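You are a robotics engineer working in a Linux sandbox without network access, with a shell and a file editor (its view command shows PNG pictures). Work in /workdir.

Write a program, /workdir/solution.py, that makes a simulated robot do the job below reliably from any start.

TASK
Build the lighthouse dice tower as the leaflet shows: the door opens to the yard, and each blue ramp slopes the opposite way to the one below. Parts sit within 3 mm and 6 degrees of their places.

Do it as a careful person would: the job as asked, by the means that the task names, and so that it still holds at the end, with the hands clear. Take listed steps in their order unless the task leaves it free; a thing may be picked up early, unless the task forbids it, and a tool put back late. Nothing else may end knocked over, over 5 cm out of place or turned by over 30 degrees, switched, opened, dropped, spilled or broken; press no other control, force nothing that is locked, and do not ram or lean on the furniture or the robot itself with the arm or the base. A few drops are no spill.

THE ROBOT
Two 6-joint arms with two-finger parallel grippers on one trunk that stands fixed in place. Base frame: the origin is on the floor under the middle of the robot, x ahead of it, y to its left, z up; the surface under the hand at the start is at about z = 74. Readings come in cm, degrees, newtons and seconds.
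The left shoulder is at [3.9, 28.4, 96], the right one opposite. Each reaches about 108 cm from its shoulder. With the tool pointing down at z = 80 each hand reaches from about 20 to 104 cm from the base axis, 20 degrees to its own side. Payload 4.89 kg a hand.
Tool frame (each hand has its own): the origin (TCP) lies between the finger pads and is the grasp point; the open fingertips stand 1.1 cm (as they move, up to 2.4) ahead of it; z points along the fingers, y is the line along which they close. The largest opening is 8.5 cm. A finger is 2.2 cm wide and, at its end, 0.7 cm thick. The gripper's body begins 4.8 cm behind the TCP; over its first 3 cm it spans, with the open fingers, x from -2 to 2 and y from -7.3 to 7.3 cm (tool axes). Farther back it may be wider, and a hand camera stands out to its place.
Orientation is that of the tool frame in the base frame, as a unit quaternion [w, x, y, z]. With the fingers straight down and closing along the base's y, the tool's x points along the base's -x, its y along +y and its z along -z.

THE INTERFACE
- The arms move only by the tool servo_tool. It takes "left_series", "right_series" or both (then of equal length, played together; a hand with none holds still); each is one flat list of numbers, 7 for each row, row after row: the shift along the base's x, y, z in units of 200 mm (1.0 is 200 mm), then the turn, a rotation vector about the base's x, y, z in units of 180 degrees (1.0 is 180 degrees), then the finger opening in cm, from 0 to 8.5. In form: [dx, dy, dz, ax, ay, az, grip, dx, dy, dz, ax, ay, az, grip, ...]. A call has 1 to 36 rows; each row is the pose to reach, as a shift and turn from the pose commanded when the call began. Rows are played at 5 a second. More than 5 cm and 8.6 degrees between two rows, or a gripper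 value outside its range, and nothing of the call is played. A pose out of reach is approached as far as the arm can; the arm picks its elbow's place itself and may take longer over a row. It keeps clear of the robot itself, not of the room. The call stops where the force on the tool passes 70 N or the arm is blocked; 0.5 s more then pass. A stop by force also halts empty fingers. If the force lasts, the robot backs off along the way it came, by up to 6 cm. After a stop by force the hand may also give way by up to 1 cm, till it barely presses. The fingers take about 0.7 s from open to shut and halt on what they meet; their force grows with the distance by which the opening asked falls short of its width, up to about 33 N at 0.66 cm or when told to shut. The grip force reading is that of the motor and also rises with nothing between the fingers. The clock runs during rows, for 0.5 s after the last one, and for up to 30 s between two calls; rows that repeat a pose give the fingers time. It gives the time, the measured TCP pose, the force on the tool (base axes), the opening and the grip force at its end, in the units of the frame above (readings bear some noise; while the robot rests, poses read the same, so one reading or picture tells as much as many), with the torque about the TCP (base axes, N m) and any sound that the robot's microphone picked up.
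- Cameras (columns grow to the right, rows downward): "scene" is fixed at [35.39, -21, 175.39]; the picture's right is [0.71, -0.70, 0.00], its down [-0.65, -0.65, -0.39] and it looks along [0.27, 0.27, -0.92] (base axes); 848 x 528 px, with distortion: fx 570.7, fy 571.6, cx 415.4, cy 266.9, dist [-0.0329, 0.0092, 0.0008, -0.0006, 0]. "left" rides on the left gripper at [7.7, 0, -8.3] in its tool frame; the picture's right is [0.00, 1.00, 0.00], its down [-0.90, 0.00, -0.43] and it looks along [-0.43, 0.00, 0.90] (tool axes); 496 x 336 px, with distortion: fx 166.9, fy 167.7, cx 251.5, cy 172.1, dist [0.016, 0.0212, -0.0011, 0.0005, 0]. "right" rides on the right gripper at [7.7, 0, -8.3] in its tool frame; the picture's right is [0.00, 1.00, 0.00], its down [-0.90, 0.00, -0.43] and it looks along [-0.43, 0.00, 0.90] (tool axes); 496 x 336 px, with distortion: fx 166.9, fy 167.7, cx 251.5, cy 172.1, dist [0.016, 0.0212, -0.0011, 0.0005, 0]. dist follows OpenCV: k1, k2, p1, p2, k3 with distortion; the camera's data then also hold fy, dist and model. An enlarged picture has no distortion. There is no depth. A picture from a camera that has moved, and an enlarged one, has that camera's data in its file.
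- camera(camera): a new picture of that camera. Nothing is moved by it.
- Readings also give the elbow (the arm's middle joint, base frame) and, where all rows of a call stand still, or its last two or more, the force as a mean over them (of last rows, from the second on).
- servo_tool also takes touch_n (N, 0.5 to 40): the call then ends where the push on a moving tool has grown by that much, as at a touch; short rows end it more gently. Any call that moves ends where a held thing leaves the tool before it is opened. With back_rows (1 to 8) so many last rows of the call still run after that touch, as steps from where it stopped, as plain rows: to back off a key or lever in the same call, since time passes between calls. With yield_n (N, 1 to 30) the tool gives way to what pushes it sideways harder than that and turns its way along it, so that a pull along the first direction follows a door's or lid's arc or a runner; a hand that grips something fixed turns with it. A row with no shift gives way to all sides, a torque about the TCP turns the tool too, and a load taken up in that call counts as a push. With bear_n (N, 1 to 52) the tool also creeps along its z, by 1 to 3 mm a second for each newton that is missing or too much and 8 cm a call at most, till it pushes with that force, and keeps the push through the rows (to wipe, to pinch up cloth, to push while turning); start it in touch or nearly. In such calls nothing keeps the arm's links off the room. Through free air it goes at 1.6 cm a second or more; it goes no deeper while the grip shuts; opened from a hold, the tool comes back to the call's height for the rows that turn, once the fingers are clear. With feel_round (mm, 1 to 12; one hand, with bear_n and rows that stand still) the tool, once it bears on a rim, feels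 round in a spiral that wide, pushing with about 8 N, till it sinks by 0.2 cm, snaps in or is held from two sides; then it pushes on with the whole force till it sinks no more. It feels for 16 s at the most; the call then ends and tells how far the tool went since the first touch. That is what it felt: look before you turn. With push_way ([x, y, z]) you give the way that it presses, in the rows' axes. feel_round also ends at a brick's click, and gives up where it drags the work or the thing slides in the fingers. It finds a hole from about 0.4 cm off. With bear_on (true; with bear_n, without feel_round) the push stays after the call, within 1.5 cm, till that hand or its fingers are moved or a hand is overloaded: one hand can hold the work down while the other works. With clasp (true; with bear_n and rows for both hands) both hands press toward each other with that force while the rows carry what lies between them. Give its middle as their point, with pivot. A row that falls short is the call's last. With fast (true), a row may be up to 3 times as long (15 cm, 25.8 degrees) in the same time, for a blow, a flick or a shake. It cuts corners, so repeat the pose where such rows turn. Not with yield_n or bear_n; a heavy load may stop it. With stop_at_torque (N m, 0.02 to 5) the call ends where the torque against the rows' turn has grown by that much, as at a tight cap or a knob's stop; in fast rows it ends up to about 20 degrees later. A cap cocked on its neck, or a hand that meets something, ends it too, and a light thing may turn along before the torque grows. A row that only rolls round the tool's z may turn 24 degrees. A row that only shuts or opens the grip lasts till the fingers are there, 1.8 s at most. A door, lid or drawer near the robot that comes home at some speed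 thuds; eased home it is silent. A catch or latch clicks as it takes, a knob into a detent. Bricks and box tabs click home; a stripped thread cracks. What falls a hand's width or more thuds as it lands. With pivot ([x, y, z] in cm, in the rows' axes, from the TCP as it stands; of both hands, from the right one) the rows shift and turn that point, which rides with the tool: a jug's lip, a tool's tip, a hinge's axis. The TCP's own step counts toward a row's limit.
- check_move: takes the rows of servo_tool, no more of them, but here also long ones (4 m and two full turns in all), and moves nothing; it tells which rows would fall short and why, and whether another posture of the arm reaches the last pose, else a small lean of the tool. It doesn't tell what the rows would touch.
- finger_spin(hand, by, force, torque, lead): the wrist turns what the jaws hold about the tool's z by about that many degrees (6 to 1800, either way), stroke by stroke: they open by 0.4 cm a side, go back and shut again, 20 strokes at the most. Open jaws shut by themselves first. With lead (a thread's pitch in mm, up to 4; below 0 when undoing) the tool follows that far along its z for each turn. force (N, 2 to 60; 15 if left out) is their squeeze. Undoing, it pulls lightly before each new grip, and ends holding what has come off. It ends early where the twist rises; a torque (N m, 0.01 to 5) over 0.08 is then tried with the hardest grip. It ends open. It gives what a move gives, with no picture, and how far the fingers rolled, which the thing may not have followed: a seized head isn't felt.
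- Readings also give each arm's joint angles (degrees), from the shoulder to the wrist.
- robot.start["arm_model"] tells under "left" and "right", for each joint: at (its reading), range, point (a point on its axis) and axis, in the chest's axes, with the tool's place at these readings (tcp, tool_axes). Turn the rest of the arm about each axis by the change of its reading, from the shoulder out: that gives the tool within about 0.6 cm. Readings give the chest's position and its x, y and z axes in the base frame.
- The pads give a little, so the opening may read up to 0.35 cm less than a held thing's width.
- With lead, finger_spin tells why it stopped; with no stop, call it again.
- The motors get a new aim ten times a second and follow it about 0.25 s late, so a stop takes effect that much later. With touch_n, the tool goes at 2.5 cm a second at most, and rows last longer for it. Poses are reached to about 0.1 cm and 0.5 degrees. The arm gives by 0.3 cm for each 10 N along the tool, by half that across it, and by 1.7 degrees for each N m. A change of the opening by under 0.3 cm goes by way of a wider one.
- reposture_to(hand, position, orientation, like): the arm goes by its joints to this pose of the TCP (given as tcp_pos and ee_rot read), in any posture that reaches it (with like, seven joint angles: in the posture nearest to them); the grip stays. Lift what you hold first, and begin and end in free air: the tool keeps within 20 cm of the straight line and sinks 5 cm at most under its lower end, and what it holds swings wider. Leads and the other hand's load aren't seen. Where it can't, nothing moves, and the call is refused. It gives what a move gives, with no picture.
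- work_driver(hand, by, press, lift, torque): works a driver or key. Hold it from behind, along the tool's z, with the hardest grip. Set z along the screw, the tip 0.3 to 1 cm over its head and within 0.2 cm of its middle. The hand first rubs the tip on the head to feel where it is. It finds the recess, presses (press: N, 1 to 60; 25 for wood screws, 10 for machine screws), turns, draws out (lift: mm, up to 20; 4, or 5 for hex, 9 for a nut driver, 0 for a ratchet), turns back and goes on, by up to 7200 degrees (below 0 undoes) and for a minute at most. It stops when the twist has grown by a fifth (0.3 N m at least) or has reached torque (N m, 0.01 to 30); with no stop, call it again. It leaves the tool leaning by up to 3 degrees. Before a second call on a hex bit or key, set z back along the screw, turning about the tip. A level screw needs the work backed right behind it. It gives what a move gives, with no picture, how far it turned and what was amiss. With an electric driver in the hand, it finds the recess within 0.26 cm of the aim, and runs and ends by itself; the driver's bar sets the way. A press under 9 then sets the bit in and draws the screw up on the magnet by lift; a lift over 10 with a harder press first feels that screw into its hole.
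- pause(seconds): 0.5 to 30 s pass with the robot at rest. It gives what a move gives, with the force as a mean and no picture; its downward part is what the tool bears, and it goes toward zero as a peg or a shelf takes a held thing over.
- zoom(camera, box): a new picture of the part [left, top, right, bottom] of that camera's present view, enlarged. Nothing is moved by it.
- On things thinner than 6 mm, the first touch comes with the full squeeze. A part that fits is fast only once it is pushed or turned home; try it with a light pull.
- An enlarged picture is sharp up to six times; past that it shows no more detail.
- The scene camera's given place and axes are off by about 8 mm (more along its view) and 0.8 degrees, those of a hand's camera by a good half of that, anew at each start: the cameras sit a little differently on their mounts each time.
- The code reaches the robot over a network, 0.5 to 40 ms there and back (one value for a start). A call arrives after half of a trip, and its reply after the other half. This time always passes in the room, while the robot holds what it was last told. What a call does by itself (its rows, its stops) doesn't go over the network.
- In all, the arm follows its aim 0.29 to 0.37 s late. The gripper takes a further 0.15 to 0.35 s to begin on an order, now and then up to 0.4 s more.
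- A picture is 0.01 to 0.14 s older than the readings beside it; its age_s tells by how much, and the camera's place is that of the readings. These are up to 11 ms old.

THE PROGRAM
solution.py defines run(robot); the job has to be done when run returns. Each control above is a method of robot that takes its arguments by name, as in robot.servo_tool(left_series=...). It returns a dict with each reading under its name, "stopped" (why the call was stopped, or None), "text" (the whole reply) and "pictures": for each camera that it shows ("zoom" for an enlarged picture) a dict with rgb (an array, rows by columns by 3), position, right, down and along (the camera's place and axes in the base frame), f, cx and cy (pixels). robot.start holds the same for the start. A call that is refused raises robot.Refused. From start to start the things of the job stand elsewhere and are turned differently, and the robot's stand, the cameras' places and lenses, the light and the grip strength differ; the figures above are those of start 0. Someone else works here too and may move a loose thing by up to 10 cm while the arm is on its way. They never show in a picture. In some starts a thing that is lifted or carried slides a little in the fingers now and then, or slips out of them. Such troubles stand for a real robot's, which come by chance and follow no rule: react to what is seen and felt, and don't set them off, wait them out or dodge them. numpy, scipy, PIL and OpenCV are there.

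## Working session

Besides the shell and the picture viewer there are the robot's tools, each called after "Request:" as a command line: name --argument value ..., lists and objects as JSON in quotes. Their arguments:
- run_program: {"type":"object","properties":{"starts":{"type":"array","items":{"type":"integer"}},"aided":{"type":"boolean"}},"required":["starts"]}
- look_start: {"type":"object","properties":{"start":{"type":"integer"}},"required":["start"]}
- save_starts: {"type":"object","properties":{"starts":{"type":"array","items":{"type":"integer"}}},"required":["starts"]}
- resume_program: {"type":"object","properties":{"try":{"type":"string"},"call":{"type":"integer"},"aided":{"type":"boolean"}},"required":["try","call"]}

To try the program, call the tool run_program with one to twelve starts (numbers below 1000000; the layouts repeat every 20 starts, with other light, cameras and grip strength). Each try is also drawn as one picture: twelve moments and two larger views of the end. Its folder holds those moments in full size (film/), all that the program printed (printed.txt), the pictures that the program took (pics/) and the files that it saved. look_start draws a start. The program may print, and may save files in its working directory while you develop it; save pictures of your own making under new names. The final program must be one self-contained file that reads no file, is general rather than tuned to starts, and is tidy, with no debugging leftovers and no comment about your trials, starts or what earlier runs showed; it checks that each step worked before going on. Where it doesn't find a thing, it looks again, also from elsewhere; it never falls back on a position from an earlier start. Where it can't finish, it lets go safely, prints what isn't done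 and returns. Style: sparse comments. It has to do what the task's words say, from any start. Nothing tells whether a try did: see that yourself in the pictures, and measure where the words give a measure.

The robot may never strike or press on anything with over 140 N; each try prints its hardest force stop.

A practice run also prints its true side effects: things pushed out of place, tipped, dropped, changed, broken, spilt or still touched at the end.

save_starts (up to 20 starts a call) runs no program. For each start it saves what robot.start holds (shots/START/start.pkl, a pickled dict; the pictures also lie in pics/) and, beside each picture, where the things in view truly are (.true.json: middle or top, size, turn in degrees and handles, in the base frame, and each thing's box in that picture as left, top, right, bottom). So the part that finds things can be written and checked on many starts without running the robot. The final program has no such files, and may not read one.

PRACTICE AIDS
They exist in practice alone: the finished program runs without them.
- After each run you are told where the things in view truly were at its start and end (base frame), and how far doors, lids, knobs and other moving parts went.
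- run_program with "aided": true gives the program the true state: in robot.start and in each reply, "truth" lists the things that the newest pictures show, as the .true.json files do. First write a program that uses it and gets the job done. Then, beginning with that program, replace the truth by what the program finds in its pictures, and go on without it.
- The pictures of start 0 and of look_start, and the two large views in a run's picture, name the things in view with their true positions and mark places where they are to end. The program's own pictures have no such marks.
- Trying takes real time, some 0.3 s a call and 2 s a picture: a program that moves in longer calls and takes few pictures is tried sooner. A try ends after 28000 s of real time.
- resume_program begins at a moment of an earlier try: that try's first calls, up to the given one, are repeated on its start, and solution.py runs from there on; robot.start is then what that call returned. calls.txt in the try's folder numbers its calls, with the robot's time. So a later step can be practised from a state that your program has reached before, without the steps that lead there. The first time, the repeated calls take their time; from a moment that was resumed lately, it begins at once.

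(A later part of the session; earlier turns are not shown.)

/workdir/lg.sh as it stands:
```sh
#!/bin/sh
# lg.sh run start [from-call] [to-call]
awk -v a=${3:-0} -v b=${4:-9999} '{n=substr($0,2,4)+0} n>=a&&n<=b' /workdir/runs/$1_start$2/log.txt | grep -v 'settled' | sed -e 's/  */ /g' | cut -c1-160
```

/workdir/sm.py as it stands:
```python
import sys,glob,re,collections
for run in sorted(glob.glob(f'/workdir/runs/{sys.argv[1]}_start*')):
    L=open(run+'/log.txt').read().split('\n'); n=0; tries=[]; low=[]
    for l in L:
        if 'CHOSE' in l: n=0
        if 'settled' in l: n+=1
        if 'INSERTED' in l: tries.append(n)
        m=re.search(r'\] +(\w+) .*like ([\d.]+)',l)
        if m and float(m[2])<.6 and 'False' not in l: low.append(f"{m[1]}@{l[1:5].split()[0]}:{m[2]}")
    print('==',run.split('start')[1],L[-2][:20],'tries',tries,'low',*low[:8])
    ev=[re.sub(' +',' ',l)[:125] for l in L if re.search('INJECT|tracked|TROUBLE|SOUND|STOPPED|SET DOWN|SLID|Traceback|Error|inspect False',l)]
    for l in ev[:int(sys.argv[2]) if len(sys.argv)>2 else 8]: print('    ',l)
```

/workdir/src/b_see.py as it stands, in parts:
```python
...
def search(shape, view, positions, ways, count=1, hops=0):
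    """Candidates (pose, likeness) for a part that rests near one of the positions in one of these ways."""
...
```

Request:
run_program --starts '[201,202,205,208,219,204,206,217]' --aided true

```text
start 201: the program ran to its end; ended at 1061 s after 521 calls; force stops 0; side effects: none; picture: runs/016_start201/film.png
truly, at the start (base frame, cm): green door storey middle [51.4, -15.9, 77.4], turned 121.0 degrees; ramp deck middle [75.3, 38.6, 75.6], turned -178.0 degrees; white storey middle [69.5, 17.0, 76.0], turned 75.0 degrees; ramp deck middle [43.3, -8.1, 75.6], turned -3.0 degrees; red storey middle [49.5, 34.1, 76.9], turned -86.0 degrees; ramp deck middle [75.2, -15.7, 75.6], turned -104.0 degrees; white storey middle [64.8, -3.0, 76.9], turned -84.0 degrees; black gallery middle [64.2, 29.4, 76.2], turned 14.0 degrees; yellow lamp room middle [67.7, 6.3, 76.6], turned -152.0 degrees; purple parts board middle [59.3, -14.0, 74.4], turned -90.0 degrees; yellow t-shirt middle [65.6, -38.4, 77.6]; blue parts board middle [59.3, 38.0, 74.4], turned -90.0 degrees; blue wash tub middle [64.8, -38.8, 76.2], turned 90.0 degrees; dice yard middle [56.8, 12.0, 75.9], turned -90.0 degrees; lighthouse leaflet middle [84.3, 12.0, 87.3], turned -90.0 degrees; red t-shirt middle [64.0, 62.4, 77.6]
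truly, at the end (base frame, cm): green door storey middle [56.7, 17.6, 77.9], turned -90.0 degrees; ramp deck middle [56.7, 17.5, 81.5], turned 90.0 degrees; white storey middle [56.7, 17.5, 83.2], turned 0.0 degrees; ramp deck middle [56.7, 17.5, 86.3], turned -90.0 degrees; red storey middle [56.7, 17.5, 87.9], turned 90.0 degrees; ramp deck middle [56.7, 17.5, 91.1], turned 89.0 degrees; white storey middle [56.8, 17.5, 92.7], turned -1.0 degrees; black gallery middle [56.8, 17.5, 95.5], turned -1.0 degrees; yellow lamp room middle [56.8, 17.5, 97.6], turned -151.0 degrees; red t-shirt middle [64.0, 62.4, 77.6]; yellow t-shirt middle [65.6, -38.4, 77.6]; blue parts board middle [59.3, 38.0, 74.4], turned -90.0 degrees; blue wash tub middle [64.8, -38.8, 76.2], turned 90.0 degrees; white wash tub middle [64.8, 62.8, 76.2], turned 90.0 degrees

start 202: the program ran to its end; ended at 1260 s after 685 calls; force stops 0; side effects: none; picture: runs/016_start202/film.png
truly, at the start (base frame, cm): green door storey middle [53.5, -7.8, 77.4], turned -105.0 degrees; ramp deck middle [51.1, 41.0, 76.5], turned 67.0 degrees; white storey middle [50.4, 25.6, 76.9], turned 180.0 degrees; ramp deck middle [46.1, -24.1, 76.1], turned -165.0 degrees; red storey middle [62.6, 29.9, 76.9], turned -168.0 degrees; ramp deck middle [43.3, 1.9, 75.6], turned 108.0 degrees; white storey middle [54.8, -18.0, 76.9], turned 174.0 degrees; black gallery middle [68.5, 5.7, 75.3], turned 2.0 degrees; yellow lamp room middle [84.0, -24.0, 76.6], turned -165.0 degrees; yellow t-shirt middle [65.6, -43.4, 77.6]; blue parts board middle [59.3, 33.0, 74.4], turned -90.0 degrees; blue wash tub middle [64.8, -43.8, 76.2], turned 90.0 degrees; red t-shirt middle [64.0, 57.4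, 77.6]; purple parts board middle [59.3, -19.0, 74.4], turned -90.0 degrees; white wash tub middle [64.8, 57.8, 76.2], turned 90.0 degrees; lighthouse leaflet middle [84.7, 11.0, 87.3], turned -89.0 degrees
truly, at the end (base frame, cm): green door storey middle [47.4, -0.3, 77.6], turned 46.0 degrees; ramp deck middle [51.1, 41.0, 76.5], turned 67.0 degrees; white storey middle [50.4, 25.6, 76.9], turned 180.0 degrees; ramp deck middle [46.1, -24.1, 76.1], turned -165.0 degrees; red storey middle [62.6, 29.9, 76.9], turned -168.0 degrees; ramp deck middle [42.4, 2.4, 75.6], turned 113.0 degrees; white storey middle [54.8, -18.0, 76.9], turned 174.0 degrees; black gallery middle [68.5, 5.7, 75.3], turned 2.0 degrees; yellow lamp room middle [84.0, -24.0, 76.6], turned -165.0 degrees; red t-shirt middle [64.0, 57.4, 77.6]; yellow t-shirt middle [65.6, -43.4, 77.6]; blue wash tub middle [64.8, -43.8, 76.2], turned 90.0 degrees; white wash tub middle [64.8, 57.8, 76.2], turned 90.0 degrees; blue parts board middle [59.3, 33.0, 74.4], turned -90.0 degrees
Not done: the green door storey is not in sight. Still to be set on: green door storey, ramp deck, white storey, ramp deck, red storey, ramp deck, white storey, black gallery, lamp room

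start 205: the program ran to its end; ended at 1258 s after 679 calls; force stops 0; side effects: none; picture: runs/016_start205/film.png
truly, at the start (base frame, cm): green door storey middle [43.7, 6.3, 76.5], turned 113.0 degrees; ramp deck middle [43.2, 24.0, 75.6], turned -12.0 degrees; white storey middle [60.9, 47.1, 76.9], turned 88.0 degrees; ramp deck middle [47.0, -13.8, 76.5], turned 153.0 degrees; red storey middle [57.3, 37.5, 76.9], turned -105.0 degrees; ramp deck middle [67.1, -19.6, 76.5], turned 136.0 degrees; white storey middle [56.8, -12.8, 76.9], turned 149.0 degrees; black gallery middle [69.3, 36.1, 76.2], turned 65.0 degrees; yellow lamp room middle [69.0, 6.1, 76.6], turned 175.0 degrees; purple parts board middle [56.3, -13.8, 74.4], turned -90.0 degrees; blue parts board middle [59.3, 38.0, 74.4], turned -90.0 degrees; dice yard middle [56.8, 12.0, 75.9], turned -90.0 degrees; red t-shirt middle [64.0, 62.4, 77.6]; yellow t-shirt middle [65.6, -38.4, 77.6]; white wash tub middle [64.8, 62.8, 76.2], turned 90.0 degrees; blue wash tub middle [64.8, -38.8, 76.2], turned 90.0 degrees
truly, at the end (base frame, cm): green door storey middle [56.8, 17.5, 77.9], turned -90.0 degrees; ramp deck middle [56.8, 17.5, 81.5], turned 90.0 degrees; white storey middle [56.8, 17.4, 92.7], turned 1.0 degrees; ramp deck middle [56.7, 17.4, 86.3], turned -90.0 degrees; red storey middle [56.7, 17.4, 87.9], turned -89.0 degrees; ramp deck middle [56.7, 17.4, 91.1], turned 91.0 degrees; white storey middle [56.8, 17.4, 83.2], turned -180.0 degrees; black gallery middle [56.8, 17.5, 95.5], turned 91.0 degrees; yellow lamp room middle [75.4, 8.9, 76.6], turned -176.0 degrees; red t-shirt middle [64.0, 62.4, 77.6]; blue parts board middle [59.3, 38.0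, 74.4], turned -90.0 degrees; yellow t-shirt middle [65.7, -38.9, 77.6]; blue wash tub middle [65.0, -39.3, 76.2], turned 92.0 degrees; white wash tub middle [64.8, 62.8, 76.2], turned 90.0 degrees
Not done: the lamp room slipped out. Still to be set on: lamp room

start 208: the program ran to its end; ended at 1056 s after 497 calls; force stops 0; side effects: none; picture: runs/016_start208/film.png
truly, at the start (base frame, cm): green door storey middle [66.0, -38.1, 77.4], turned 0.0 degrees; ramp deck middle [47.7, -16.1, 75.6], turned 162.0 degrees; white storey middle [64.5, 30.4, 76.9], turned 103.0 degrees; ramp deck middle [82.5, -29.5, 75.6], turned -87.0 degrees; red storey middle [53.5, 28.6, 76.9], turned 61.0 degrees; ramp deck middle [41.8, -33.1, 75.6], turned -4.0 degrees; white storey middle [67.8, -18.6, 76.9], turned 29.0 degrees; black gallery middle [73.8, 21.3, 76.2], turned 95.0 degrees; yellow lamp room middle [74.1, 3.8, 76.6], turned -75.0 degrees; purple parts board middle [64.3, -29.0, 74.4], turned -90.0 degrees; blue parts board middle [64.3, 23.0, 74.4], turned -90.0 degrees; yellow t-shirt middle [70.6, -53.4, 77.6]; blue wash tub middle [69.8, -53.8, 76.2], turned 90.0 degrees; dice yard middle [61.8, -3.0, 75.9], turned -90.0 degrees; red t-shirt middle [69.0, 47.4, 77.6]; white wash tub middle [69.8, 47.8, 76.2], turned 90.0 degrees
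truly, at the end (base frame, cm): green door storey middle [61.8, 2.5, 77.9], turned -90.0 degrees; ramp deck middle [61.7, 2.5, 81.5], turned 90.0 degrees; white storey middle [61.7, 2.5, 92.7], turned -180.0 degrees; ramp deck middle [61.7, 2.5, 86.3], turned -90.0 degrees; red storey middle [61.8, 2.6, 87.9], turned 90.0 degrees; ramp deck middle [61.7, 2.5, 91.1], turned 90.0 degrees; white storey middle [61.7, 2.5, 83.2], turned 90.0 degrees; black gallery middle [61.8, 2.6, 95.5], turned 91.0 degrees; yellow lamp room middle [61.8, 2.6, 97.6], turned -179.0 degrees; red t-shirt middle [69.0, 47.4, 77.6]; yellow t-shirt middle [70.6, -53.4, 77.6]; white wash tub middle [69.8, 47.8, 76.2], turned 90.0 degrees; blue wash tub middle [69.8, -53.8, 76.2], turned 90.0 degrees

start 219: the program ran to its end; ended at 1206 s after 585 calls; force stops 0; side effects: none; picture: runs/016_start219/film.png
truly, at the start (base frame, cm): green door storey middle [49.9, -17.5, 76.5], turned -79.0 degrees; ramp deck middle [78.4, 2.0, 75.6], turned -61.0 degrees; white storey middle [60.0, 32.5, 76.9], turned 24.0 degrees; ramp deck middle [78.6, -9.5, 76.2], turned 148.0 degrees; red storey middle [47.8, 17.7, 76.0], turned -142.0 degrees; ramp deck middle [54.0, -28.0, 75.6], turned -65.0 degrees; white storey middle [51.1, -1.5, 76.0], turned -21.0 degrees; black gallery middle [67.1, 22.3, 76.2], turned -62.0 degrees; yellow lamp room middle [72.4, -32.1, 77.5], turned 104.0 degrees; purple parts board middle [69.3, -24.0, 74.4], turned -90.0 degrees; yellow t-shirt middle [75.6, -48.4, 77.6]; blue wash tub middle [74.8, -48.8, 76.2], turned 90.0 degrees; dice yard middle [66.8, 2.0, 75.9], turned -90.0 degrees; blue parts board middle [69.3, 28.0, 74.4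], turned -90.0 degrees; lighthouse leaflet middle [95.4, -1.3, 87.3], turned -86.0 degrees
truly, at the end (base frame, cm): green door storey middle [66.8, 7.5, 77.9], turned -90.0 degrees; ramp deck middle [66.8, 7.5, 91.1], turned 91.0 degrees; white storey middle [66.8, 7.5, 92.7], turned 91.0 degrees; ramp deck middle [66.8, 7.5, 81.5], turned 90.0 degrees; red storey middle [66.8, 7.5, 87.9], turned -180.0 degrees; ramp deck middle [66.8, 7.6, 86.3], turned -90.0 degrees; white storey middle [66.7, 7.6, 83.2], turned 1.0 degrees; black gallery middle [66.8, 7.5, 95.5], turned -89.0 degrees; yellow lamp room middle [66.8, 7.5, 97.6], turned 89.0 degrees; red t-shirt middle [74.0, 52.4, 77.6]

start 204: the program ran to its end; ended at 895 s after 449 calls; force stops 0; side effects: none; picture: runs/016_start204/film.png
truly, at the start (base frame, cm): green door storey middle [53.8, -13.9, 77.4], turned -109.0 degrees; ramp deck middle [73.1, 3.0, 75.6], turned 158.0 degrees; white storey middle [70.3, 19.8, 76.9], turned 177.0 degrees; ramp deck middle [60.8, -22.3, 76.5], turned 110.0 degrees; red storey middle [62.2, 27.3, 76.9], turned 104.0 degrees; ramp deck middle [75.9, -29.9, 76.4], turned -110.0 degrees; white storey middle [54.2, -30.2, 76.9], turned -3.0 degrees; black gallery middle [77.6, 36.1, 75.8], turned -80.0 degrees; yellow lamp room middle [72.0, -16.3, 77.5], turned -56.0 degrees; yellow t-shirt middle [70.6, -48.4, 77.6]; blue wash tub middle [69.8, -48.8, 76.2], turned 90.0 degrees; blue parts board middle [64.3, 28.0, 74.4], turned -90.0 degrees; purple parts board middle [64.3, -24.0, 74.4], turned -90.0 degrees; red t-shirt middle [69.0, 52.4, 77.6]; white wash tub middle [69.8, 52.8, 76.2], turned 90.0 degrees; lighthouse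 leaflet middle [89.7, 7.0, 87.3], turned -87.0 degrees
truly, at the end (base frame, cm): green door storey middle [61.8, 7.5, 77.9], turned -89.0 degrees; ramp deck middle [61.8, 7.6, 81.5], turned 91.0 degrees; white storey middle [61.8, 7.6, 83.2], turned -89.0 degrees; ramp deck middle [61.8, 7.6, 86.3], turned -89.0 degrees; red storey middle [61.7, 7.6, 87.9], turned 91.0 degrees; ramp deck middle [61.8, 7.6, 91.1], turned 91.0 degrees; white storey middle [61.8, 7.6, 92.7], turned 1.0 degrees; black gallery middle [61.8, 7.6, 95.5], turned 1.0 degrees; yellow lamp room middle [61.8, 7.5, 97.6], turned -18.0 degrees; red t-shirt middle [69.0, 52.4, 77.6]; yellow t-shirt middle [70.6, -48.4, 77.6]; white wash tub middle [69.8, 52.8, 76.2], turned 90.0 degrees; blue wash tub middle [69.8, -48.8, 76.2], turned 90.0 degrees

start 206: the program ran to its end; ended at 915 s after 457 calls; force stops 0; side effects: none; picture: runs/016_start206/film.png
truly, at the start (base frame, cm): green door storey middle [59.3, -12.6, 77.4], turned 168.0 degrees; ramp deck middle [77.9, 34.1, 76.1], turned -22.0 degrees; white storey middle [51.4, 34.6, 76.5], turned 9.0 degrees; ramp deck middle [46.3, -10.3, 75.6], turned 27.0 degrees; red storey middle [61.5, 32.7, 76.9], turned 143.0 degrees; ramp deck middle [62.8, -29.7, 76.5], turned 131.0 degrees; white storey middle [44.3, -30.4, 76.0], turned 164.0 degrees; black gallery middle [73.4, 1.4, 75.3], turned -143.0 degrees; yellow lamp room middle [78.7, -33.2, 76.3], turned 93.0 degrees; purple parts board middle [64.3, -24.0, 74.4], turned -90.0 degrees; blue parts board middle [64.3, 28.0, 74.4], turned -90.0 degrees; yellow t-shirt middle [70.6, -48.4, 77.6]; red t-shirt middle [69.0, 52.4, 77.6]; blue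 wash tub middle [69.8, -48.8, 76.2], turned 90.0 degrees; dice yard middle [61.8, 2.0, 75.9], turned -90.0 degrees; white wash tub middle [69.8, 52.8, 76.2], turned 90.0 degrees
truly, at the end (base frame, cm): green door storey middle [61.8, 7.5, 77.9], turned -90.0 degrees; ramp deck middle [61.8, 7.5, 81.5], turned 90.0 degrees; white storey middle [61.8, 7.5, 83.2], turned 0.0 degrees; ramp deck middle [61.9, 7.6, 86.3], turned -90.0 degrees; red storey middle [61.9, 7.6, 87.9], turned -90.0 degrees; ramp deck middle [61.8, 7.5, 91.1], turned 90.0 degrees; white storey middle [61.8, 7.5, 92.7], turned -180.0 degrees; black gallery middle [61.9, 7.5, 95.5], turned -180.0 degrees; yellow lamp room middle [61.8, 7.4, 97.6], turned 166.0 degrees; red t-shirt middle [69.0, 52.4, 77.6]; yellow t-shirt middle [70.6, -48.4, 77.6]; blue wash tub middle [69.8, -48.8, 76.2], turned 90.0 degrees; white wash tub middle [69.8, 52.8, 76.2], turned 90.0 degrees

start 217: the program ran to its end; ended at 1290 s after 691 calls; force stops 0; side effects: none; picture: runs/016_start217/film.png
truly, at the start (base frame, cm): green door storey middle [82.8, -6.4, 76.5], turned -90.0 degrees; ramp deck middle [94.5, 27.5, 75.6], turned -49.0 degrees; white storey middle [78.5, 29.3, 76.9], turned 61.0 degrees; ramp deck middle [79.6, -19.2, 76.5], turned -128.0 degrees; red storey middle [66.8, 26.8, 76.9], turned -15.0 degrees; ramp deck middle [98.0, -32.5, 75.6], turned 5.0 degrees; white storey middle [68.8, -37.8, 76.9], turned -90.0 degrees; black gallery middle [82.2, 8.6, 75.9], turned -170.0 degrees; yellow lamp room middle [67.2, -18.0, 77.5], turned 77.0 degrees; purple parts board middle [74.3, -29.0, 74.4], turned -90.0 degrees; blue parts board middle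 [74.3, 23.0, 74.4], turned -90.0 degrees; dice yard middle [71.8, -3.0, 75.9], turned -90.0 degrees; yellow t-shirt middle [80.6, -53.4, 77.6]; blue wash tub middle [79.8, -53.8, 76.2], turned 90.0 degrees; red t-shirt middle [79.0, 47.4, 77.6]; white wash tub middle [79.8, 47.8, 76.2], turned 90.0 degrees
truly, at the end (base frame, cm): green door storey middle [71.8, 2.5, 77.9], turned -91.0 degrees; ramp deck middle [71.7, 2.5, 91.1], turned 88.0 degrees; white storey middle [71.8, 2.5, 83.2], turned 89.0 degrees; ramp deck middle [71.8, 2.5, 81.5], turned 89.0 degrees; red storey middle [71.8, 2.5, 87.9], turned -2.0 degrees; ramp deck middle [71.8, 2.5, 86.3], turned -92.0 degrees; white storey middle [71.8, 2.5, 92.7], turned -2.0 degrees; black gallery middle [71.8, 2.5, 95.5], turned -92.0 degrees; yellow lamp room middle [71.8, 2.5, 97.6], turned 118.0 degrees
```

```bash
cd /workdir; ./lg.sh 016 202 54 260 | grep -v 'touch at\|centred\|confirm False levels 0\|REVIEWED' | cut -c1-150 | head -40; echo; ./lg.sh 016 205 | grep 'TROUBLE\|INJECT\|STOPPED\|CHOSE\|locate track' | cut -c1-150
```

```text
[ 56 115.8 42] inhand [0.006, 0.157, 1.993] [ 0. 0.16 -4.49] yaw 179.9 tilt 0.2 5.21 like 0.78 d=[-0.08 0.12 -0.11] yaw -105.0 tilt 0
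[ 57 120.2 43] INJECT tumble green door storey [ 50.74 -10.02 88.16] yaw -105.5 tilt 71.5
[ 59 124.8 43] TROUBLE in play Trouble('the green door storey slipped out')
[ 63 135.3 45] locate check_top green door storey [56.51 13.94 70.92] yaw -178.5 tilt 12.1 like 0.25 
[ 87 167.9 50] locate check_top green door storey [56.04 12.04 79.68] yaw 0.8 tilt 172.0 like 0.24 
[ 92 179.5 57] locate track_down green door storey [46.22 0.84 79.41] yaw 47.4 tilt 140.5 like 0.78 d=[-0.02 0.05 -0.12] yaw 46.0 tilt 140
[ 92 179.5 57] tracked green door storey [46.22 0.84 79.41] yaw 47.4 tilt 140.5
[ 92 179.5 57] around [52.01 -5.95 75.95] None
[ 97 196.2 66] locate track_down green door storey [46.2 0.85 79.39] yaw 47.3 tilt 140.4 like 0.81 d=[-0.04 0.06 -0.13] yaw 46.0 tilt 140
[ 97 196.2 66] tracked green door storey [46.2 0.85 79.39] yaw 47.3 tilt 140.4
[ 97 196.2 66] around [47.38 -0.25 77.48] None
[ 97 196.2 66] TROUBLE in choose Trouble('no way to take the green door storey')
[ 99 206.3 69] locate check_top green door storey [55.31 13.19 81.46] yaw -91.6 tilt 164.0 like 0.27 
[123 236.6 73] locate check_top green door storey [56.29 12.42 79.82] yaw -177.7 tilt 165.7 like 0.23 
[129 253.2 81] locate track_down green door storey [48.31 -1.59 75.65] yaw 45.0 tilt 40.1 like 0.67 d=[-0.12 -0.05 -0.04] yaw 46.0 tilt 140
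[129 253.2 81] tracked green door storey [48.31 -1.59 75.65] yaw 45.0 tilt 40.1
[129 253.2 81] around [47.36 -0.24 77.47] None
[129 253.2 81] TROUBLE in choose Trouble('no way to take the green door storey')
[131 261.1 83] locate check_top green door storey [56.86 12.3 75.18] yaw -179.0 tilt 6.1 like 0.24 
[155 294.6 88] locate check_top green door storey [55.3 12.45 81.39] yaw 89.8 tilt 164.1 like 0.26 
[155 294.6 89] CHOSE green door storey [48.31 -1.59 75.65] yaw 45.0 tilt 40.1 right 5.2 -15 6 False
[159 306.6 93] inspect True [46.14 0.8 79.41] yaw 48.4 tilt 140.6 like 0.85 d=[-0.1 0.03 -0.12] yaw 46.0 tilt 140
[163 318.9 102] locate track_down green door storey [46.26 -2.56 77.22] yaw -16.8 tilt 86.4 like 0.45 d=[ 0.69 -0.57 -0.23] yaw 46.0 tilt 140
[163 318.9 102] around [47.3 -0.27 77.48] None
[163 318.9 102] TROUBLE in choose Trouble('no way to take the green door storey')
[166 332.4 104] locate check_top green door storey [55.17 12.53 70.45] yaw -90.1 tilt 17.8 like 0.33 
[190 364.8 110] locate check_top green door storey [56.9 12.31 75.06] yaw -179.0 tilt 6.6 like 0.24 
[210 396.8 124] locate track_down green door storey [48.55 -1.32 75.58] yaw 46.2 tilt 39.8 like 0.76 d=[-0.01 0.08 -0.1 ] yaw 46.0 tilt 140
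[210 396.8 124] tracked green door storey [48.55 -1.32 75.58] yaw 46.2 tilt 39.8
[210 396.8 125] CHOSE green door storey [48.55 -1.32 75.58] yaw 46.2 tilt 39.8 right 5.2 -15 6 False
[214 413.2 129] inspect True [46.13 0.79 79.39] yaw 48.2 tilt 140.6 like 0.83 d=[-0.11 0.01 -0.15] yaw 46.0 tilt 140
[216 421.9 131] around [47.29 -0.29 77.45] None
[216 421.9 131] TROUBLE in choose Trouble('no way to take the green door storey')
[219 429.6 134] locate check_top green door storey [55.75 13.25 80.87] yaw 179.7 tilt 171.4 like 0.26 
[243 460.2 138] locate check_top green door storey [56.9 11.85 75.9 ] yaw -90.9 tilt 164.8 like 0.27 

[ 47 97.7 41] CHOSE green door storey [43.72 6.13 73.97] yaw 112.5 tilt 0.2 left 5.2 0 2 False
[ 56 117.0 43] INJECT tumble green door storey [45.36 10.58 87.77] yaw 112.7 tilt 70.7
[ 58 121.3 43] TROUBLE in play Trouble('the green door storey slipped out')
[ 89 169.1 59] locate track_down green door storey [48.53 2.28 79.06] yaw -85.3 tilt 179.7 like 0.73 d=[ 0.05 -0.12 0.06] yaw -85.0 tilt 180
[ 95 187.8 69] locate track_down green door storey [48.53 2.27 79.04] yaw -85.2 tilt 179.7 like 0.71 d=[ 0.05 -0.13 0.04] yaw -85.0 tilt 180
[ 95 187.8 69] TROUBLE in choose Trouble('no way to take the green door storey')
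[127 239.0 85] locate track_down green door storey [48.58 2.26 79.03] yaw -85.1 tilt 179.6 like 0.76 d=[ 0.09 -0.13 0.03] yaw -85.0 tilt 180
[127 239.0 85] TROUBLE in choose Trouble('no way to take the green door storey')
[159 293.8 98] locate track_down green door storey [48.63 2.37 73.96] yaw 94.6 tilt 0.2 like 0.75 d=[ 0.12 -0.03 -0.04] yaw -85.0 tilt 180
[159 293.8 98] TROUBLE in choose Trouble('no way to take the green door storey')
[191 340.2 116] locate track_down green door storey [48.57 2.23 78.89] yaw -85.3 tilt 179.8 like 0.70 d=[ 0.06 -0.16 -0.11] yaw -85.0 tilt 180
[191 340.2 117] TROUBLE in choose Trouble('no way to take the green door storey')
[223 395.6 135] locate track_down green door storey [53.91 0.32 77.57] yaw -1.4 tilt 116.6 like 0.40 
[225 402.7 141] locate track_down green door storey [48.66 2.28 78.92] yaw -85.2 tilt 179.6 like 0.75 d=[ 0.15 -0.11 -0.08] yaw -85.0 tilt 180
[225 402.7 141] TROUBLE in choose Trouble('no way to take the green door storey')
[257 453.2 158] locate track_down green door storey [48.5 2.22 78.92] yaw -85.3 tilt 179.5 like 0.71 d=[ 0.02 -0.17 -0.07] yaw -85.0 tilt 180
[257 453.2 158] TROUBLE in choose Trouble('no way to take the green door storey')
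[289 508.4 176] locate track_down green door storey [51.44 2.19 75.59] yaw 73.1 tilt 87.1 like 0.42 
[291 515.8 183] locate track_down green door storey [48.61 2.3 73.91] yaw -85.2 tilt 0.5 like 0.65 d=[ 0.13 -0.11 -0.09] yaw -85.0 tilt 180
[291 515.8 183] TROUBLE in choose Trouble('no way to take the green door storey')
[323 569.5 202] locate track_down green door storey [48.61 2.28 79.13] yaw -85.2 tilt 170.1 like 0.69 d=[ 0.16 -0.55 0.17] yaw -85.0 tilt 180
[323 569.5 202] TROUBLE in choose Trouble('no way to take the green door storey')
[361 640.7 216] CHOSE green door storey [48.54 2.44 73.93] yaw -85.0 tilt 0.4 left 5.2 0 2 False
[370 661.4 217] TROUBLE in pick Trouble('the fingers did not close on the green door storey')
[396 693.5 225] CHOSE green door storey [48.63 2.35 73.97] yaw -85.3 tilt 0.1 left 5.2 0 14 False
[401 710.0 237] CHOSE green door storey [48.89 -0.18 78.93] yaw -85.3 tilt 179.8 left 5.2 -135 40 [37.5 10. 76.59] yaw 180.0 tilt 90.0
[416 753.8 242] CHOSE green door storey [37.55 10.05 76.81] yaw 179.7 tilt 90.1 right 5.2 -45 14 False
[444 815.6 261] CHOSE ramp deck [43.23 23.86 74.06] yaw -11.7 tilt 1.1 right 5.8 0 4 False
[470 856.3 268] CHOSE white storey [61. 47.19 74.74] yaw 88.2 tilt 1.0 left 5.2 0 3 False
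[479 881.3 269] TROUBLE in pick Trouble('the fingers did not close on the white storey')
[481 884.6 277] CHOSE white storey [ 56.68 -12.86 74.94] yaw -30.2 tilt 2.5 left 5.2 0 3 False
[483 894.2 286] CHOSE white storey [ 57.35 -14.56 74.9 ] yaw -28.5 tilt 0.5 left 5.2 0 3 False
[503 932.4 291] CHOSE ramp deck [ 47.25 -13.75 74.38] yaw 152.6 tilt 1.7 right 5.8 0 4 False
[506 941.1 296] CHOSE ramp deck [ 47.57 -15.91 74.89] yaw 155.0 tilt 0.9 right 5.8 0 3 False
[526 975.0 301] CHOSE red storey [57.35 37.45 74.87] yaw -14.5 tilt 0.3 left 5.2 0 3 False
[540 1001.7 303] INJECT over red storey [57.18 17.64 88.76] yaw -89.9 tilt 0.3
[542 1006.3 303] TROUBLE in play Trouble('the red storey slipped out')
[545 1010.9 305] CHOSE ramp deck [ 67.39 -19.7 74.12] yaw 136.6 tilt 1.0 right 5.8 0 3 False
[572 1052.9 309] CHOSE white storey [60.9 47.09 74.82] yaw 88.1 tilt 0.3 left 5.2 0 15 False
[579 1069.9 312] locate track_down white storey [53.19 44.43 74.9 ] yaw -2.3 tilt 0.5 like 0.83 d=[ 0.07 -0.07 -0. ] yaw 88.0 tilt 0
[579 1069.9 314] CHOSE white storey [53.19 44.43 74.9 ] yaw 87.7 tilt 0.5 left 5.2 0 3 False
[588 1090.6 315] STOPPED stopped in row 15 (left hand): the held thing left the tool; the commanded pose is now the measured one
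[588 1090.6 315] TROUBLE in play Trouble('the white storey slipped out')
[597 1104.0 319] locate track_down white storey [56.45 32.86 74.89] yaw 22.6 tilt 0.3 like 0.81 d=[ 0.04 -0.04 -0.01] yaw 22.0 tilt 0
[597 1104.0 321] CHOSE white storey [56.45 32.86 74.89] yaw 22.6 tilt 0.3 left 5.2 0 3 False
[617 1135.9 325] CHOSE black gallery [69.31 36.01 74.98] yaw -24.9 tilt 0.3 left 6 0 3 False
[626 1156.3 326] INJECT tumble black gallery [71.05 32.12 83.82] yaw -114.8 tilt 71.1
[628 1160.8 326] TROUBLE in play Trouble('the black gallery slipped out')
[637 1179.3 335] locate track_down black gallery [73.44 30.37 74.4 ] yaw 66.7 tilt 2.8 like 0.69 d=[ 0.03 -0.07 0.19] yaw 68.0 tilt 4
[639 1183.7 338] CHOSE black gallery [73.44 30.39 74.16] yaw -22.2 tilt 4.0 left 6 0 3 False
[665 1222.1 345] CHOSE lamp room [69.11 6.01 74.01] yaw 47.1 tilt 0.3 right 5.2 0 0 False
[675 1246.9 347] INJECT tumble lamp room [76.04 10.9 87.14] yaw -88.5 tilt 52.5
[677 1251.4 347] TROUBLE in play Trouble('the lamp room slipped out')
```

```bash
cd /workdir && ./lg.sh 016 205 468 482 | cut -c1-170; sed -n 470,480p runs/016_start205/calls.txt | cut -c1-200; python3 sm.py 016 0 | cut -c1-200; for s in 201 208 219 204 206 217; do echo "== $s"; ./lg.sh 016 $s | grep 'TROUBLE\|INJECT\|SET DOWN\|SLID' | grep -v 'slipped out' | sed -e 's/Trouble(//; s/TROUBLE in//; s/ yaw.*tilt/ t/' | cut -c1-100; done
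```

```text
[470 856.3 265] confirm True levels 2 [56.87 17.52 79.87] yaw 90.0 tilt 0.3 like 0.82 d=[ 0.08 -0.08 0.02] yaw 90.0 tilt 0
[470 856.3 268] CHOSE white storey [61. 47.19 74.74] yaw 88.2 tilt 1.0 left 5.2 0 3 False
[473 868.4 269] inspect True [60.9 47.09 74.82] yaw 88.1 tilt 0.3 like 0.84 d=[ 0.01 -0.02 -0.08] yaw 88.0 tilt 0
[479 881.3 269] TROUBLE in pick Trouble('the fingers did not close on the white storey')
[481 884.6 270] confirm True levels 2 [56.93 17.52 79.87] yaw 89.9 tilt 0.6 like 0.81 d=[ 0.11 -0.08 0.02] yaw 90.0 tilt 0
[481 884.6 270] REVIEWED 2 [56.87 17.56 73.95] yaw -89.8 tilt 0.0
[481 884.6 277] CHOSE white storey [ 56.68 -12.86 74.94] yaw -30.2 tilt 2.5 left 5.2 0 3 False
470 856.3 s zoom
471 865.1 s servo_tool
472 868.4 s servo_tool
473 868.4 s zoom
474 870.1 s servo_tool
475 873.1 s servo_tool
476 874.7 s servo_tool
477 877.4 s servo_tool
478 879.8 s servo_tool
479 881.3 s servo_tool
480 884.6 s servo_tool
== 201 [521 1060.6   253] E tries [3, 1, 2, 1, 2, 1, 1, 1, 1] low locate@66:0.24 locate@90:0.26 locate@197:0.47 locate@250:0.42 locate@310:0.45 locate@357:0.36 locate@408:0.49
== 202 [685 1259.8   394] E tries [] low locate@63:0.25 locate@87:0.24 locate@99:0.27 locate@123:0.23 locate@131:0.24 locate@155:0.26 locate@163:0.45 locate@166:0.33
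== 204 [449  895.0   211] E tries [1, 1, 1, 1, 1, 2, 1, 1] low locate@63:0.23 locate@87:0.29 locate@110:0.24 locate@134:0.23 locate@180:0.45 locate@271:0.47 locate@318:0.27
== 205 [679 1258.1   347] E tries [1, 1, 1, 1, 1, 1, 1] low locate@61:0.24 locate@85:0.29 locate@97:0.24 locate@121:0.29 locate@129:0.25 locate@153:0.25 locate@161:0.28 locate@185:0.21
== 206 [457  915.3   204] E tries [3, 1, 1, 2, 2, 1, 1, 1] low locate@63:0.23 locate@87:0.24 tower@108:0.59 locate@169:0.41 locate@245:0.47 locate@297:0.25
== 208 [497 1055.6   295] E tries [1, 2, 2, 2, 1, 1, 1, 1] low locate@71:0.23 locate@97:0.24 locate@151:0.43 locate@310:0.43 locate@318:0.47 locate@320:0.40 locate@322:0.50 locate@324:0.45
== 217 [691 1290.3   276] E tries [1, 1, 1, 1, 1, 1, 1] low locate@65:0.22 locate@91:0.24 locate@95:0.33 locate@305:0.25 locate@331:0.24 locate@443:0.46 locate@619:0.42 inhand@651:0.54
== 219 [585 1205.5   277] E tries [2, 1, 2, 3, 2, 2, 1, 1, 1, 1] low locate@63:0.24 locate@87:0.22 inhand@125:0.58 locate@210:0.47 locate@312:0.58 locate@536:0.48
== 201
[ 60 125.7 43] INJECT tumble green door storey [ 50.45 -14.81 81.89] t 51.0
[113 242.5 77] SET DOWN [41.99 4.01 74.02] t 0.3
[191 377.1 96] INJECT tumble ramp deck [74.73 35.16 87.79] t 69.9
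[245 497.8 133] INJECT carry white storey [67.06 17.17 84.84] t 0.3
[276 550.8 143] inhand SLID [0.041, -0.062, 1.957] [-0.02 -0.07 -3.96] t 1
[304 595.9 148] INJECT tumble ramp deck [45.66 -4.76 80.79] t 60.8
[352 704.2 174] INJECT tumble red storey [45.03 31.49 86.92] t 71.3
[402 791.9 187] INJECT tumble ramp deck [ 70.72 -21.46 82.02] t 45.8
[430 879.7 221] SET DOWN [43.49 0.1 76.56] t 70.0
== 208
[ 66 145.0 43] INJECT carry green door storey [65.93 -3.78 82.32] t 0.2
[146 310.3 76] INJECT tumble ramp deck [ 47.85 -16.84 82.24] t 60.1
[253 492.0 116] INJECT over ramp deck [61.94 2.13 85.67] t 0.4
[304 579.8 129] INJECT carry ramp deck [63.87 -3.06 91.59] t 0.4
[359 772.2 240] SET DOWN [ 39.63 -10.42 76.39] t 158.7
[377 824.1 251] SET DOWN [47.07 9. 76.49] t 69.8
[469 992.8 284] INJECT over lamp room [61.87 2.02 97.91] t 0.1
== 219
[ 57 120.0 41] INJECT tumble green door storey [ 46. -19.51 82.73] t 69.7
[108 227.5 66] SET DOWN [37.86 -2.47 76.59] t 89.9
[204 428.9 104] INJECT tumble ramp deck [78.58 0.05 87.16] t 45.9
[306 631.4 151] INJECT tumble ramp deck [ 58.16 -26.1 83.26] t 61.9
[415 849.2 197] INJECT tumble ramp deck [83.59 -1.8 86.14] t 167.7
[491 1031.0 248] INJECT over white storey [66.68 7.34 93.7 ] t 0.3
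[531 1105.3 260] INJECT tumble black gallery [73.04 25.29 88.53] t 68.3
== 204
[ 58 126.6 44] INJECT carry green door storey [65.76 7.63 82.28] t 0.0
[103 216.6 78]  set_down 'no clear way for the left arm')
[108 232.6 79] SET DOWN [ 47.83 -11.67 76.47] t 89.8
[175 354.4 102] INJECT tumble ramp deck [78.22 2.22 82.05] t 45.1
[230 458.0 128] INJECT over white storey [61.93 7.38 83.87] t 0.1
[265 530.5 141] INJECT tumble ramp deck [ 62.05 -23.33 83.45] t 54.9
[313 636.6 167] INJECT carry red storey [63.7 19.52 84.62] t 0.0
[365 732.6 186] INJECT over ramp deck [61.71 7.82 90.71] t 0.1
== 206
[ 58 122.9 42] INJECT tumble green door storey [60.9 -9.82 84.89] t 48.0
[164 318.6 80] INJECT tumble ramp deck [ 47.33 -12.44 85.83] t 61.3
[239 482.0 122] INJECT tumble ramp deck [ 45.26 -18.99 82.62] t 66.1
[292 589.9 145] INJECT tumble red storey [63.14 36.6 82.86] t 63.3
[354 708.8 170] INJECT over ramp deck [61.74 7.62 91.39] t 0.3
[415 823.2 189]  pick 'the fingers met something on the way to the lamp room')
[432 868.7 198] SET DOWN [45.93 -0.4 75.73] t 79.1
== 217
[ 60 123.7 41] INJECT tumble green door storey [88.51 -4.59 85.61] t 52.3
[131 254.3 78] SET DOWN [49.82 -6.19 76.54] t 90.0
[254 393.9 88] inhand SLID [-0.852, 0.01, 1.701] [ 2.68 0.03 -3.4 ] t 4
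[297 438.2 90]  insert 'the green door storey does not go on')
[303 456.1 91] SET DOWN [48.01 -7.92 74.21] t 0.1
[420 683.2 135] INJECT over white storey [71.91 2.6 84.26] t 0.1
[436 723.0 138] INJECT carry ramp deck [63.99 3.27 86.8 ] t 0.2
[493 847.8 176] INJECT over red storey [71.95 2.4 88.85] t 0.1
[517 922.8 200] SET DOWN [46.4 1.52 77.67] t 158.9
[536 976.7 211] SET DOWN [57.13 -5.17 76.52] t 69.9
[581 1061.2 230] INJECT over white storey [71.46 2.33 93.29] t 0.2
[586 1067.3 231] inhand SLID [0.315, -0.032, 3.643] [-0.26 -0.01 -5.64] t 2
[613 1117.8 239] INJECT carry black gallery [79.77 5.13 96.22] t 6.6
[642 1195.4 260] SET DOWN [46.95 2.91 77.02] t 89.9
```

```bash
cd /workdir && python3 - <<'E'
import glob,re,collections
R=collections.defaultdict(list)
for run in sorted(glob.glob('runs/01[3456]_start*')):
    cur=None
    for l in open(run+'/log.txt'):
        m=re.search(r'CHOSE (\w+).*(?:left|right) (?:\(\d+, (-?\d+)\)|([\d.]+) (-?\d+))',l)
        if m: cur=[m[1],int(m[2] or m[4]),0,m[3]]
        if cur and 'settled' in l: cur[2]+=1
        if cur and ('INSERTED' in l or 'does not go on' in l): R[cur[0],cur[1],cur[3] if cur[3]=='4.3' else ''].append(cur[2] if 'INSERTED' in l else 'X'); cur=None
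for k in sorted(R): print(k,dict(collections.Counter(R[k])))
E
./lg.sh 016 217 131 200 | cut -c1-170 | head -50
```

```text
('black', -45, '') {1: 1}
('black', -15, '') {1: 1}
('black', 0, '') {1: 26, 2: 2}
('green', -45, '') {1: 2}
('green', -30, '') {1: 1, 2: 2}
('green', 0, '') {1: 17, 2: 7, 6: 1, 3: 1}
('green', 15, '') {3: 2}
('green', 45, '') {1: 2, 'X': 1}
('lamp', -30, '') {1: 4}
('lamp', 0, '') {1: 25}
('ramp', -30, '') {2: 1}
('ramp', -15, '') {1: 4}
('ramp', 0, '') {1: 73, 3: 2, 2: 8}
('ramp', 15, '') {1: 2}
('red', -45, '') {2: 1}
('red', 0, '') {1: 18, 6: 1, 2: 7, 3: 1}
('red', 45, '') {2: 1}
('white', 0, '') {1: 50, 2: 9, 3: 2}
[131 254.3 78] SET DOWN [49.82 -6.19 76.54] yaw 44.8 tilt 90.0
[131 254.3 78] CHOSE green door storey [49.82 -6.19 76.54] yaw 44.8 tilt 90.0 right 5.2 45 15 False
[133 258.5 82] inspect True [49.88 -6.15 76.59] yaw 44.7 tilt 89.5 like 0.79 d=[ 0. -0.01 0.01] yaw -135.0 tilt 90
[139 272.0 83] inhand [-0.919, -0.026, 1.893] [ 2.69 -0.03 -3.65] yaw -0.1 tilt 45.2 5.2 like 0.83 d=[0.09 0.05 0.07] yaw -67.0 tilt 90
[142 279.7 83] tower [71.85 2.47 73.93] yaw -90.3 tilt 0.0 moved [ 0.05 -0.01 -0.06] like 0.74 d=[ 0.02 -0.03 -0.02] yaw -90.0 tilt 0
[143 279.7 83] inhand [-0.902, -0.001, 1.79] [ 2.68 0.01 -3.55] yaw -0.1 tilt 45.2 5.2 like 0.71 d=[ 0.03 -0.06 0.03] yaw -90.0 tilt 0
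[146 284.2 84] inhand [-0.928, 0.004, 1.777] [ 2.74 0.01 -3.5 ] yaw -0.0 tilt 46.6 5.2 like 0.80 d=[ 0.01 -0.05 0.01] yaw -90.0 tilt 0
[154 292.5 84] touch at [71.77 1.75 80.26] short 0.99 [-0.5, -0.7, -0.1]
[156 293.9 84] inhand [-0.965, -0.012, 1.731] [ 2.81 -0. -3.42] yaw -0.1 tilt 47.6 5.2 like 0.82 d=[ 0.03 -0.19 0.04] yaw -91.0 tilt 1
[164 302.3 84] touch at [71.86 1.89 80.41] short 1.14 [-0.7, 0.1, 0.6]
[168 307.4 84] tower [71.86 2.46 73.91] yaw -90.3 tilt 0.0 moved [ 0.01 -0.01 -0.02] like 0.73 d=[ 0.03 -0.04 -0.04] yaw -90.0 tilt 0
[169 307.4 84] inhand [-0.906, 0.019, 1.758] [ 2.68 0.04 -3.52] yaw -0.0 tilt 45.1 5.2 like 0.69 d=[-0.03 -0.12 0.1 ] yaw -91.0 tilt 2
[172 311.8 85] inhand [-0.965, -0.016, 1.703] [ 2.83 -0. -3.37] yaw -0.2 tilt 48.2 5.2 like 0.82 d=[-0.01 -0.2 0.09] yaw -90.0 tilt 0
[176 316.0 85] touch at [71.89 1.8 80.42] short 1.2 [0.0, 0.0, 1.3]
[178 317.4 85] inhand [-0.952, -0.005, 1.71] [ 2.83 0.01 -3.36] yaw -0.2 tilt 48.6 5.2 like 0.79 d=[-0.04 -0.17 0.06] yaw -90.0 tilt 3
[186 325.9 85] touch at [71.93 1.71 80.41] short 1.16 [0.0, 0.2, 0.2]
[188 327.2 85] inhand [-0.986, -0.006, 1.703] [ 2.86 0. -3.36] yaw -0.2 tilt 48.4 5.2 like 0.80 d=[-0. -0.15 -0.02] yaw -90.0 tilt 3
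[190 329.5 85] touch at [71.79 1.85 80.41] short 1.05 [0.4, -0.4, 0.8]
[192 330.9 85] inhand [-0.972, -0.03, 1.664] [ 2.87 -0.02 -3.29] yaw -0.2 tilt 49.3 5.2 like 0.80 d=[-0.06 -0.25 0.08] yaw -90.0 tilt 3
[194 333.1 85] touch at [71.83 1.87 80.46] short 1.21 [-0.2, 1.0, 0.8]
[196 334.5 85] inhand [-0.931, 0.02, 1.713] [ 2.73 0.03 -3.44] yaw -0.0 tilt 46.2 5.2 like 0.80 d=[ 0.01 -0.12 0.06] yaw -90.0 tilt 4
```

```bash
cd /workdir && python3 - <<'E'
import glob,re,collections
n=collections.Counter()
for run in sorted(glob.glob('runs/01[3456]_start*')):
    cur=None
    for l in open(run+'/log.txt'):
        m=re.search(r'CHOSE (\w+).*(?:left|right) (?:\(\d+, (-?\d+)\)|([\d.]+) (-?\d+))',l)
        if m: cur=dict(n=m[1],lean=int(m[2] or m[4]),k=0)
        if not cur: continue
        if cur['k']==0:
            m=re.search(r'd=\[(.*?)\] yaw (\S+) tilt (\d+)',l)
            if m and ' tower ' in l: cur['t']=[float(x) for x in m[1].split()]
            if m and ' inhand' in l: cur['h']=[float(x) for x in m[1].split()]; cur['tilt']=m[3]; cur['ht']=re.search(r'tilt ([\d.]+)',l)[1]; cur['call']=l[1:5]
        if 'settled' in l:
            cur['k']+=1
            if cur['k']==1: cur['s']=re.sub(' +',' ',l.split('settled')[1].strip())
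        if 'INSERTED' in l:
            if cur['lean']==0:
                n[run[5:8],cur['k']>1]+=1
                if cur['k']>1 and run[5:8] in('014','016'): print(run[5:],cur['call'],cur['n'],cur['k'],'tower',cur.get('t'),'hand',cur.get('h'),'tilt',cur.get('tilt'),cur.get('ht'),cur['s'])
            cur=None
print(n)
E
```

```text
014_start113 150  red 2 tower [-0.01, -0.02, 0.04] hand [0.08, -0.05, -0.07] tilt 0 0.7 [-0.023, -0.043, 0.015] [ 0.04 0.15 -0.4 ]
014_start115  62  green 2 tower [0.06, 0.04, -0.05] hand [0.05, 0.03, -0.09] tilt 0 2.0 [-0.013, 0.014, 0.006] [ 0.17 0. -0.09]
014_start115 185  red 2 tower [-0.01, 0.08, 0.02] hand [0.07, 0.13, -0.16] tilt 0 0.2 [-0.005, -0.019, -0.003] [-0.21 -0.07 0.17]
014_start115 218  ramp 2 tower [-0.01, 0.04, -0.09] hand [0.01, -0.0, -0.03] tilt 1 1.3 [0.059, -0.013, -0.062] [-0.14 0.25 0.35]
014_start116  63  green 2 tower [0.0, -0.06, 0.07] hand [0.03, -0.1, -0.08] tilt 0 0.2 [-0.007, 0.06, 0.015] [-0.18 0.06 -0.23]
014_start116 217  ramp 2 tower [0.06, -0.1, -0.06] hand [0.03, -0.08, -0.06] tilt 1 0.8 [0.01, 0.017, -0.031] [0.27 0.01 0.17]
014_start116 247  white 2 tower [0.1, -0.07, -0.03] hand [0.09, -0.07, -0.06] tilt 0 0.4 [-0.016, 0.016, -0.025] [-0.24 -0.04 0.3 ]
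014_start118 120  white 2 tower [-0.0, 0.0, 0.04] hand [0.02, -0.1, -0.01] tilt 0 0.3 [-0.047, -0.06, 0.046] [0.39 0.14 0.45]
014_start120  61  green 2 tower [0.05, -0.01, -0.1] hand [0.03, -0.03, -0.17] tilt 0 0.2 [0.048, -0.033, -0.083] [-0.06 -0.17 0.01]
014_start121  64  green 2 tower [-0.05, 0.1, 0.01] hand [-0.05, 0.21, -0.09] tilt 0 0.6 [-0.02, -0.022, 0.049] [ 0.06 -0. 0.32]
014_start123 108  white 2 tower [0.02, 0.05, 0.0] hand [0.06, -0.05, -0.09] tilt 0 0.4 [0.013, -0.015, -0.021] [-0.14 0.32 -0.26]
014_start123 144  ramp 2 tower [0.07, -0.08, -0.09] hand [0.09, -0.05, -0.09] tilt 0 1.5 [0.101, -0.1, 0.006] [0.05 0.1 0.36]
014_start123 174  red 3 tower [-0.0, 0.01, 0.03] hand [0.16, 0.03, -0.1] tilt 0 0.3 [-0.028, -0.028, 0.027] [ 0.08 -0.16 -0.15]
014_start125  60  green 2 tower [-0.02, -0.01, -0.03] hand [-0.01, 0.08, -0.03] tilt 1 0.4 [0.049, -0.071, 0.045] [ 0.11 -0.16 -0.1 ]
014_start139  92  ramp 3 tower [0.1, 0.02, -0.14] hand [0.08, 0.04, -0.11] tilt 1 0.9 [0.002, 0.012, 0.027] [-0.03 0.24 -0.24]
014_start139 152  white 2 tower [0.06, 0.06, -0.06] hand [0.06, 0.07, -0.19] tilt 0 0.5 [0.019, 0.011, 0.004] [ 0.04 -0.14 0.1 ]
014_start139 226  red 2 tower [0.07, 0.15, 1.41] hand [0.06, 0.05, -0.18] tilt 1 1.2 [0.004, 0.051, 0.002] [0.07 0.29 0.01]
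014_start139 313  black 2 tower [0.03, 0.01, -0.19] hand [0.11, 0.04, -0.18] tilt 0 0.4 [-0.034, -0.089, -0.046] [-0.03 0.26 -0.21]
016_start201 140  green 3 tower [-0.07, -0.06, 0.08] hand [-0.02, -0.03, -0.03] tilt 0 0.4 [0.034, -0.074, -0.092] [ 0.36 -0.2 -0.3 ]
016_start201 271  white 2 tower [-0.09, -0.07, 0.09] hand [-0.06, -0.04, 0.03] tilt 0 0.6 [0.001, -0.007, -0.09] [ 0.08 0.23 -0.1 ]
016_start201 378  red 2 tower [-0.02, -0.07, -0.01] hand [-0.05, -0.08, -0.07] tilt 0 0.7 [-0.016, 0.021, 0.054] [-0.19 -0.03 -0.33]
016_start204 389  white 2 tower [-0.02, 0.12, -0.13] hand [-0.04, 0.17, -0.15] tilt 1 0.4 [-0.002, 0.006, 0.032] [ 0.24 0.22 -0.18]
016_start206 269  ramp 2 tower [-0.08, -0.0, -0.02] hand [-0.01, 0.07, -0.03] tilt 1 1.7 [-0.005, -0.001, 0.094] [-0.3 0.16 -0.21]
016_start208 183  ramp 2 tower [0.1, -0.07, -0.02] hand [0.05, -0.07, -0.07] tilt 0 1.2 [-0.043, 0.002, 0.043] [ 0.19 -0.13 0. ]
016_start208 218  white 2 tower [0.01, -0.02, 0.03] hand [0.1, -0.0, -0.07] tilt 0 0.4 [-0.027, 0.056, 0.002] [-0.04 0.03 0.12]
016_start208 275  red 2 tower [0.09, -0.03, 0.04] hand [0.14, -0.09, -0.09] tilt 0 0.6 [0.029, -0.072, 0.013] [-0.02 -0.21 0.29]
016_start219 237  ramp 2 tower [-0.06, 0.02, -0.08] hand [-0.1, -0.03, -0.09] tilt 0 0.3 [0.035, 0.044, -0.021] [-0.5 -0.12 0.03]
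016_start219 270  white 3 tower [-0.05, 0.02, 0.0] hand [-0.05, 0.04, -0.05] tilt 0 0.2 [-0.176, -0.009, -0.027] [ 0.19 0.17 -0.01]
016_start219 388  red 2 tower [-0.13, -0.02, -0.06] hand [-0.03, 0.01, -0.13] tilt 1 0.6 [0.013, 0.012, -0.005] [ 0.13 -0.09 -0.2 ]
Counter({('014', False): 86, ('013', False): 62, ('016', False): 34, ('015', False): 27, ('014', True): 18, ('016', True): 11, ('013', True): 8, ('015', True): 4})
```

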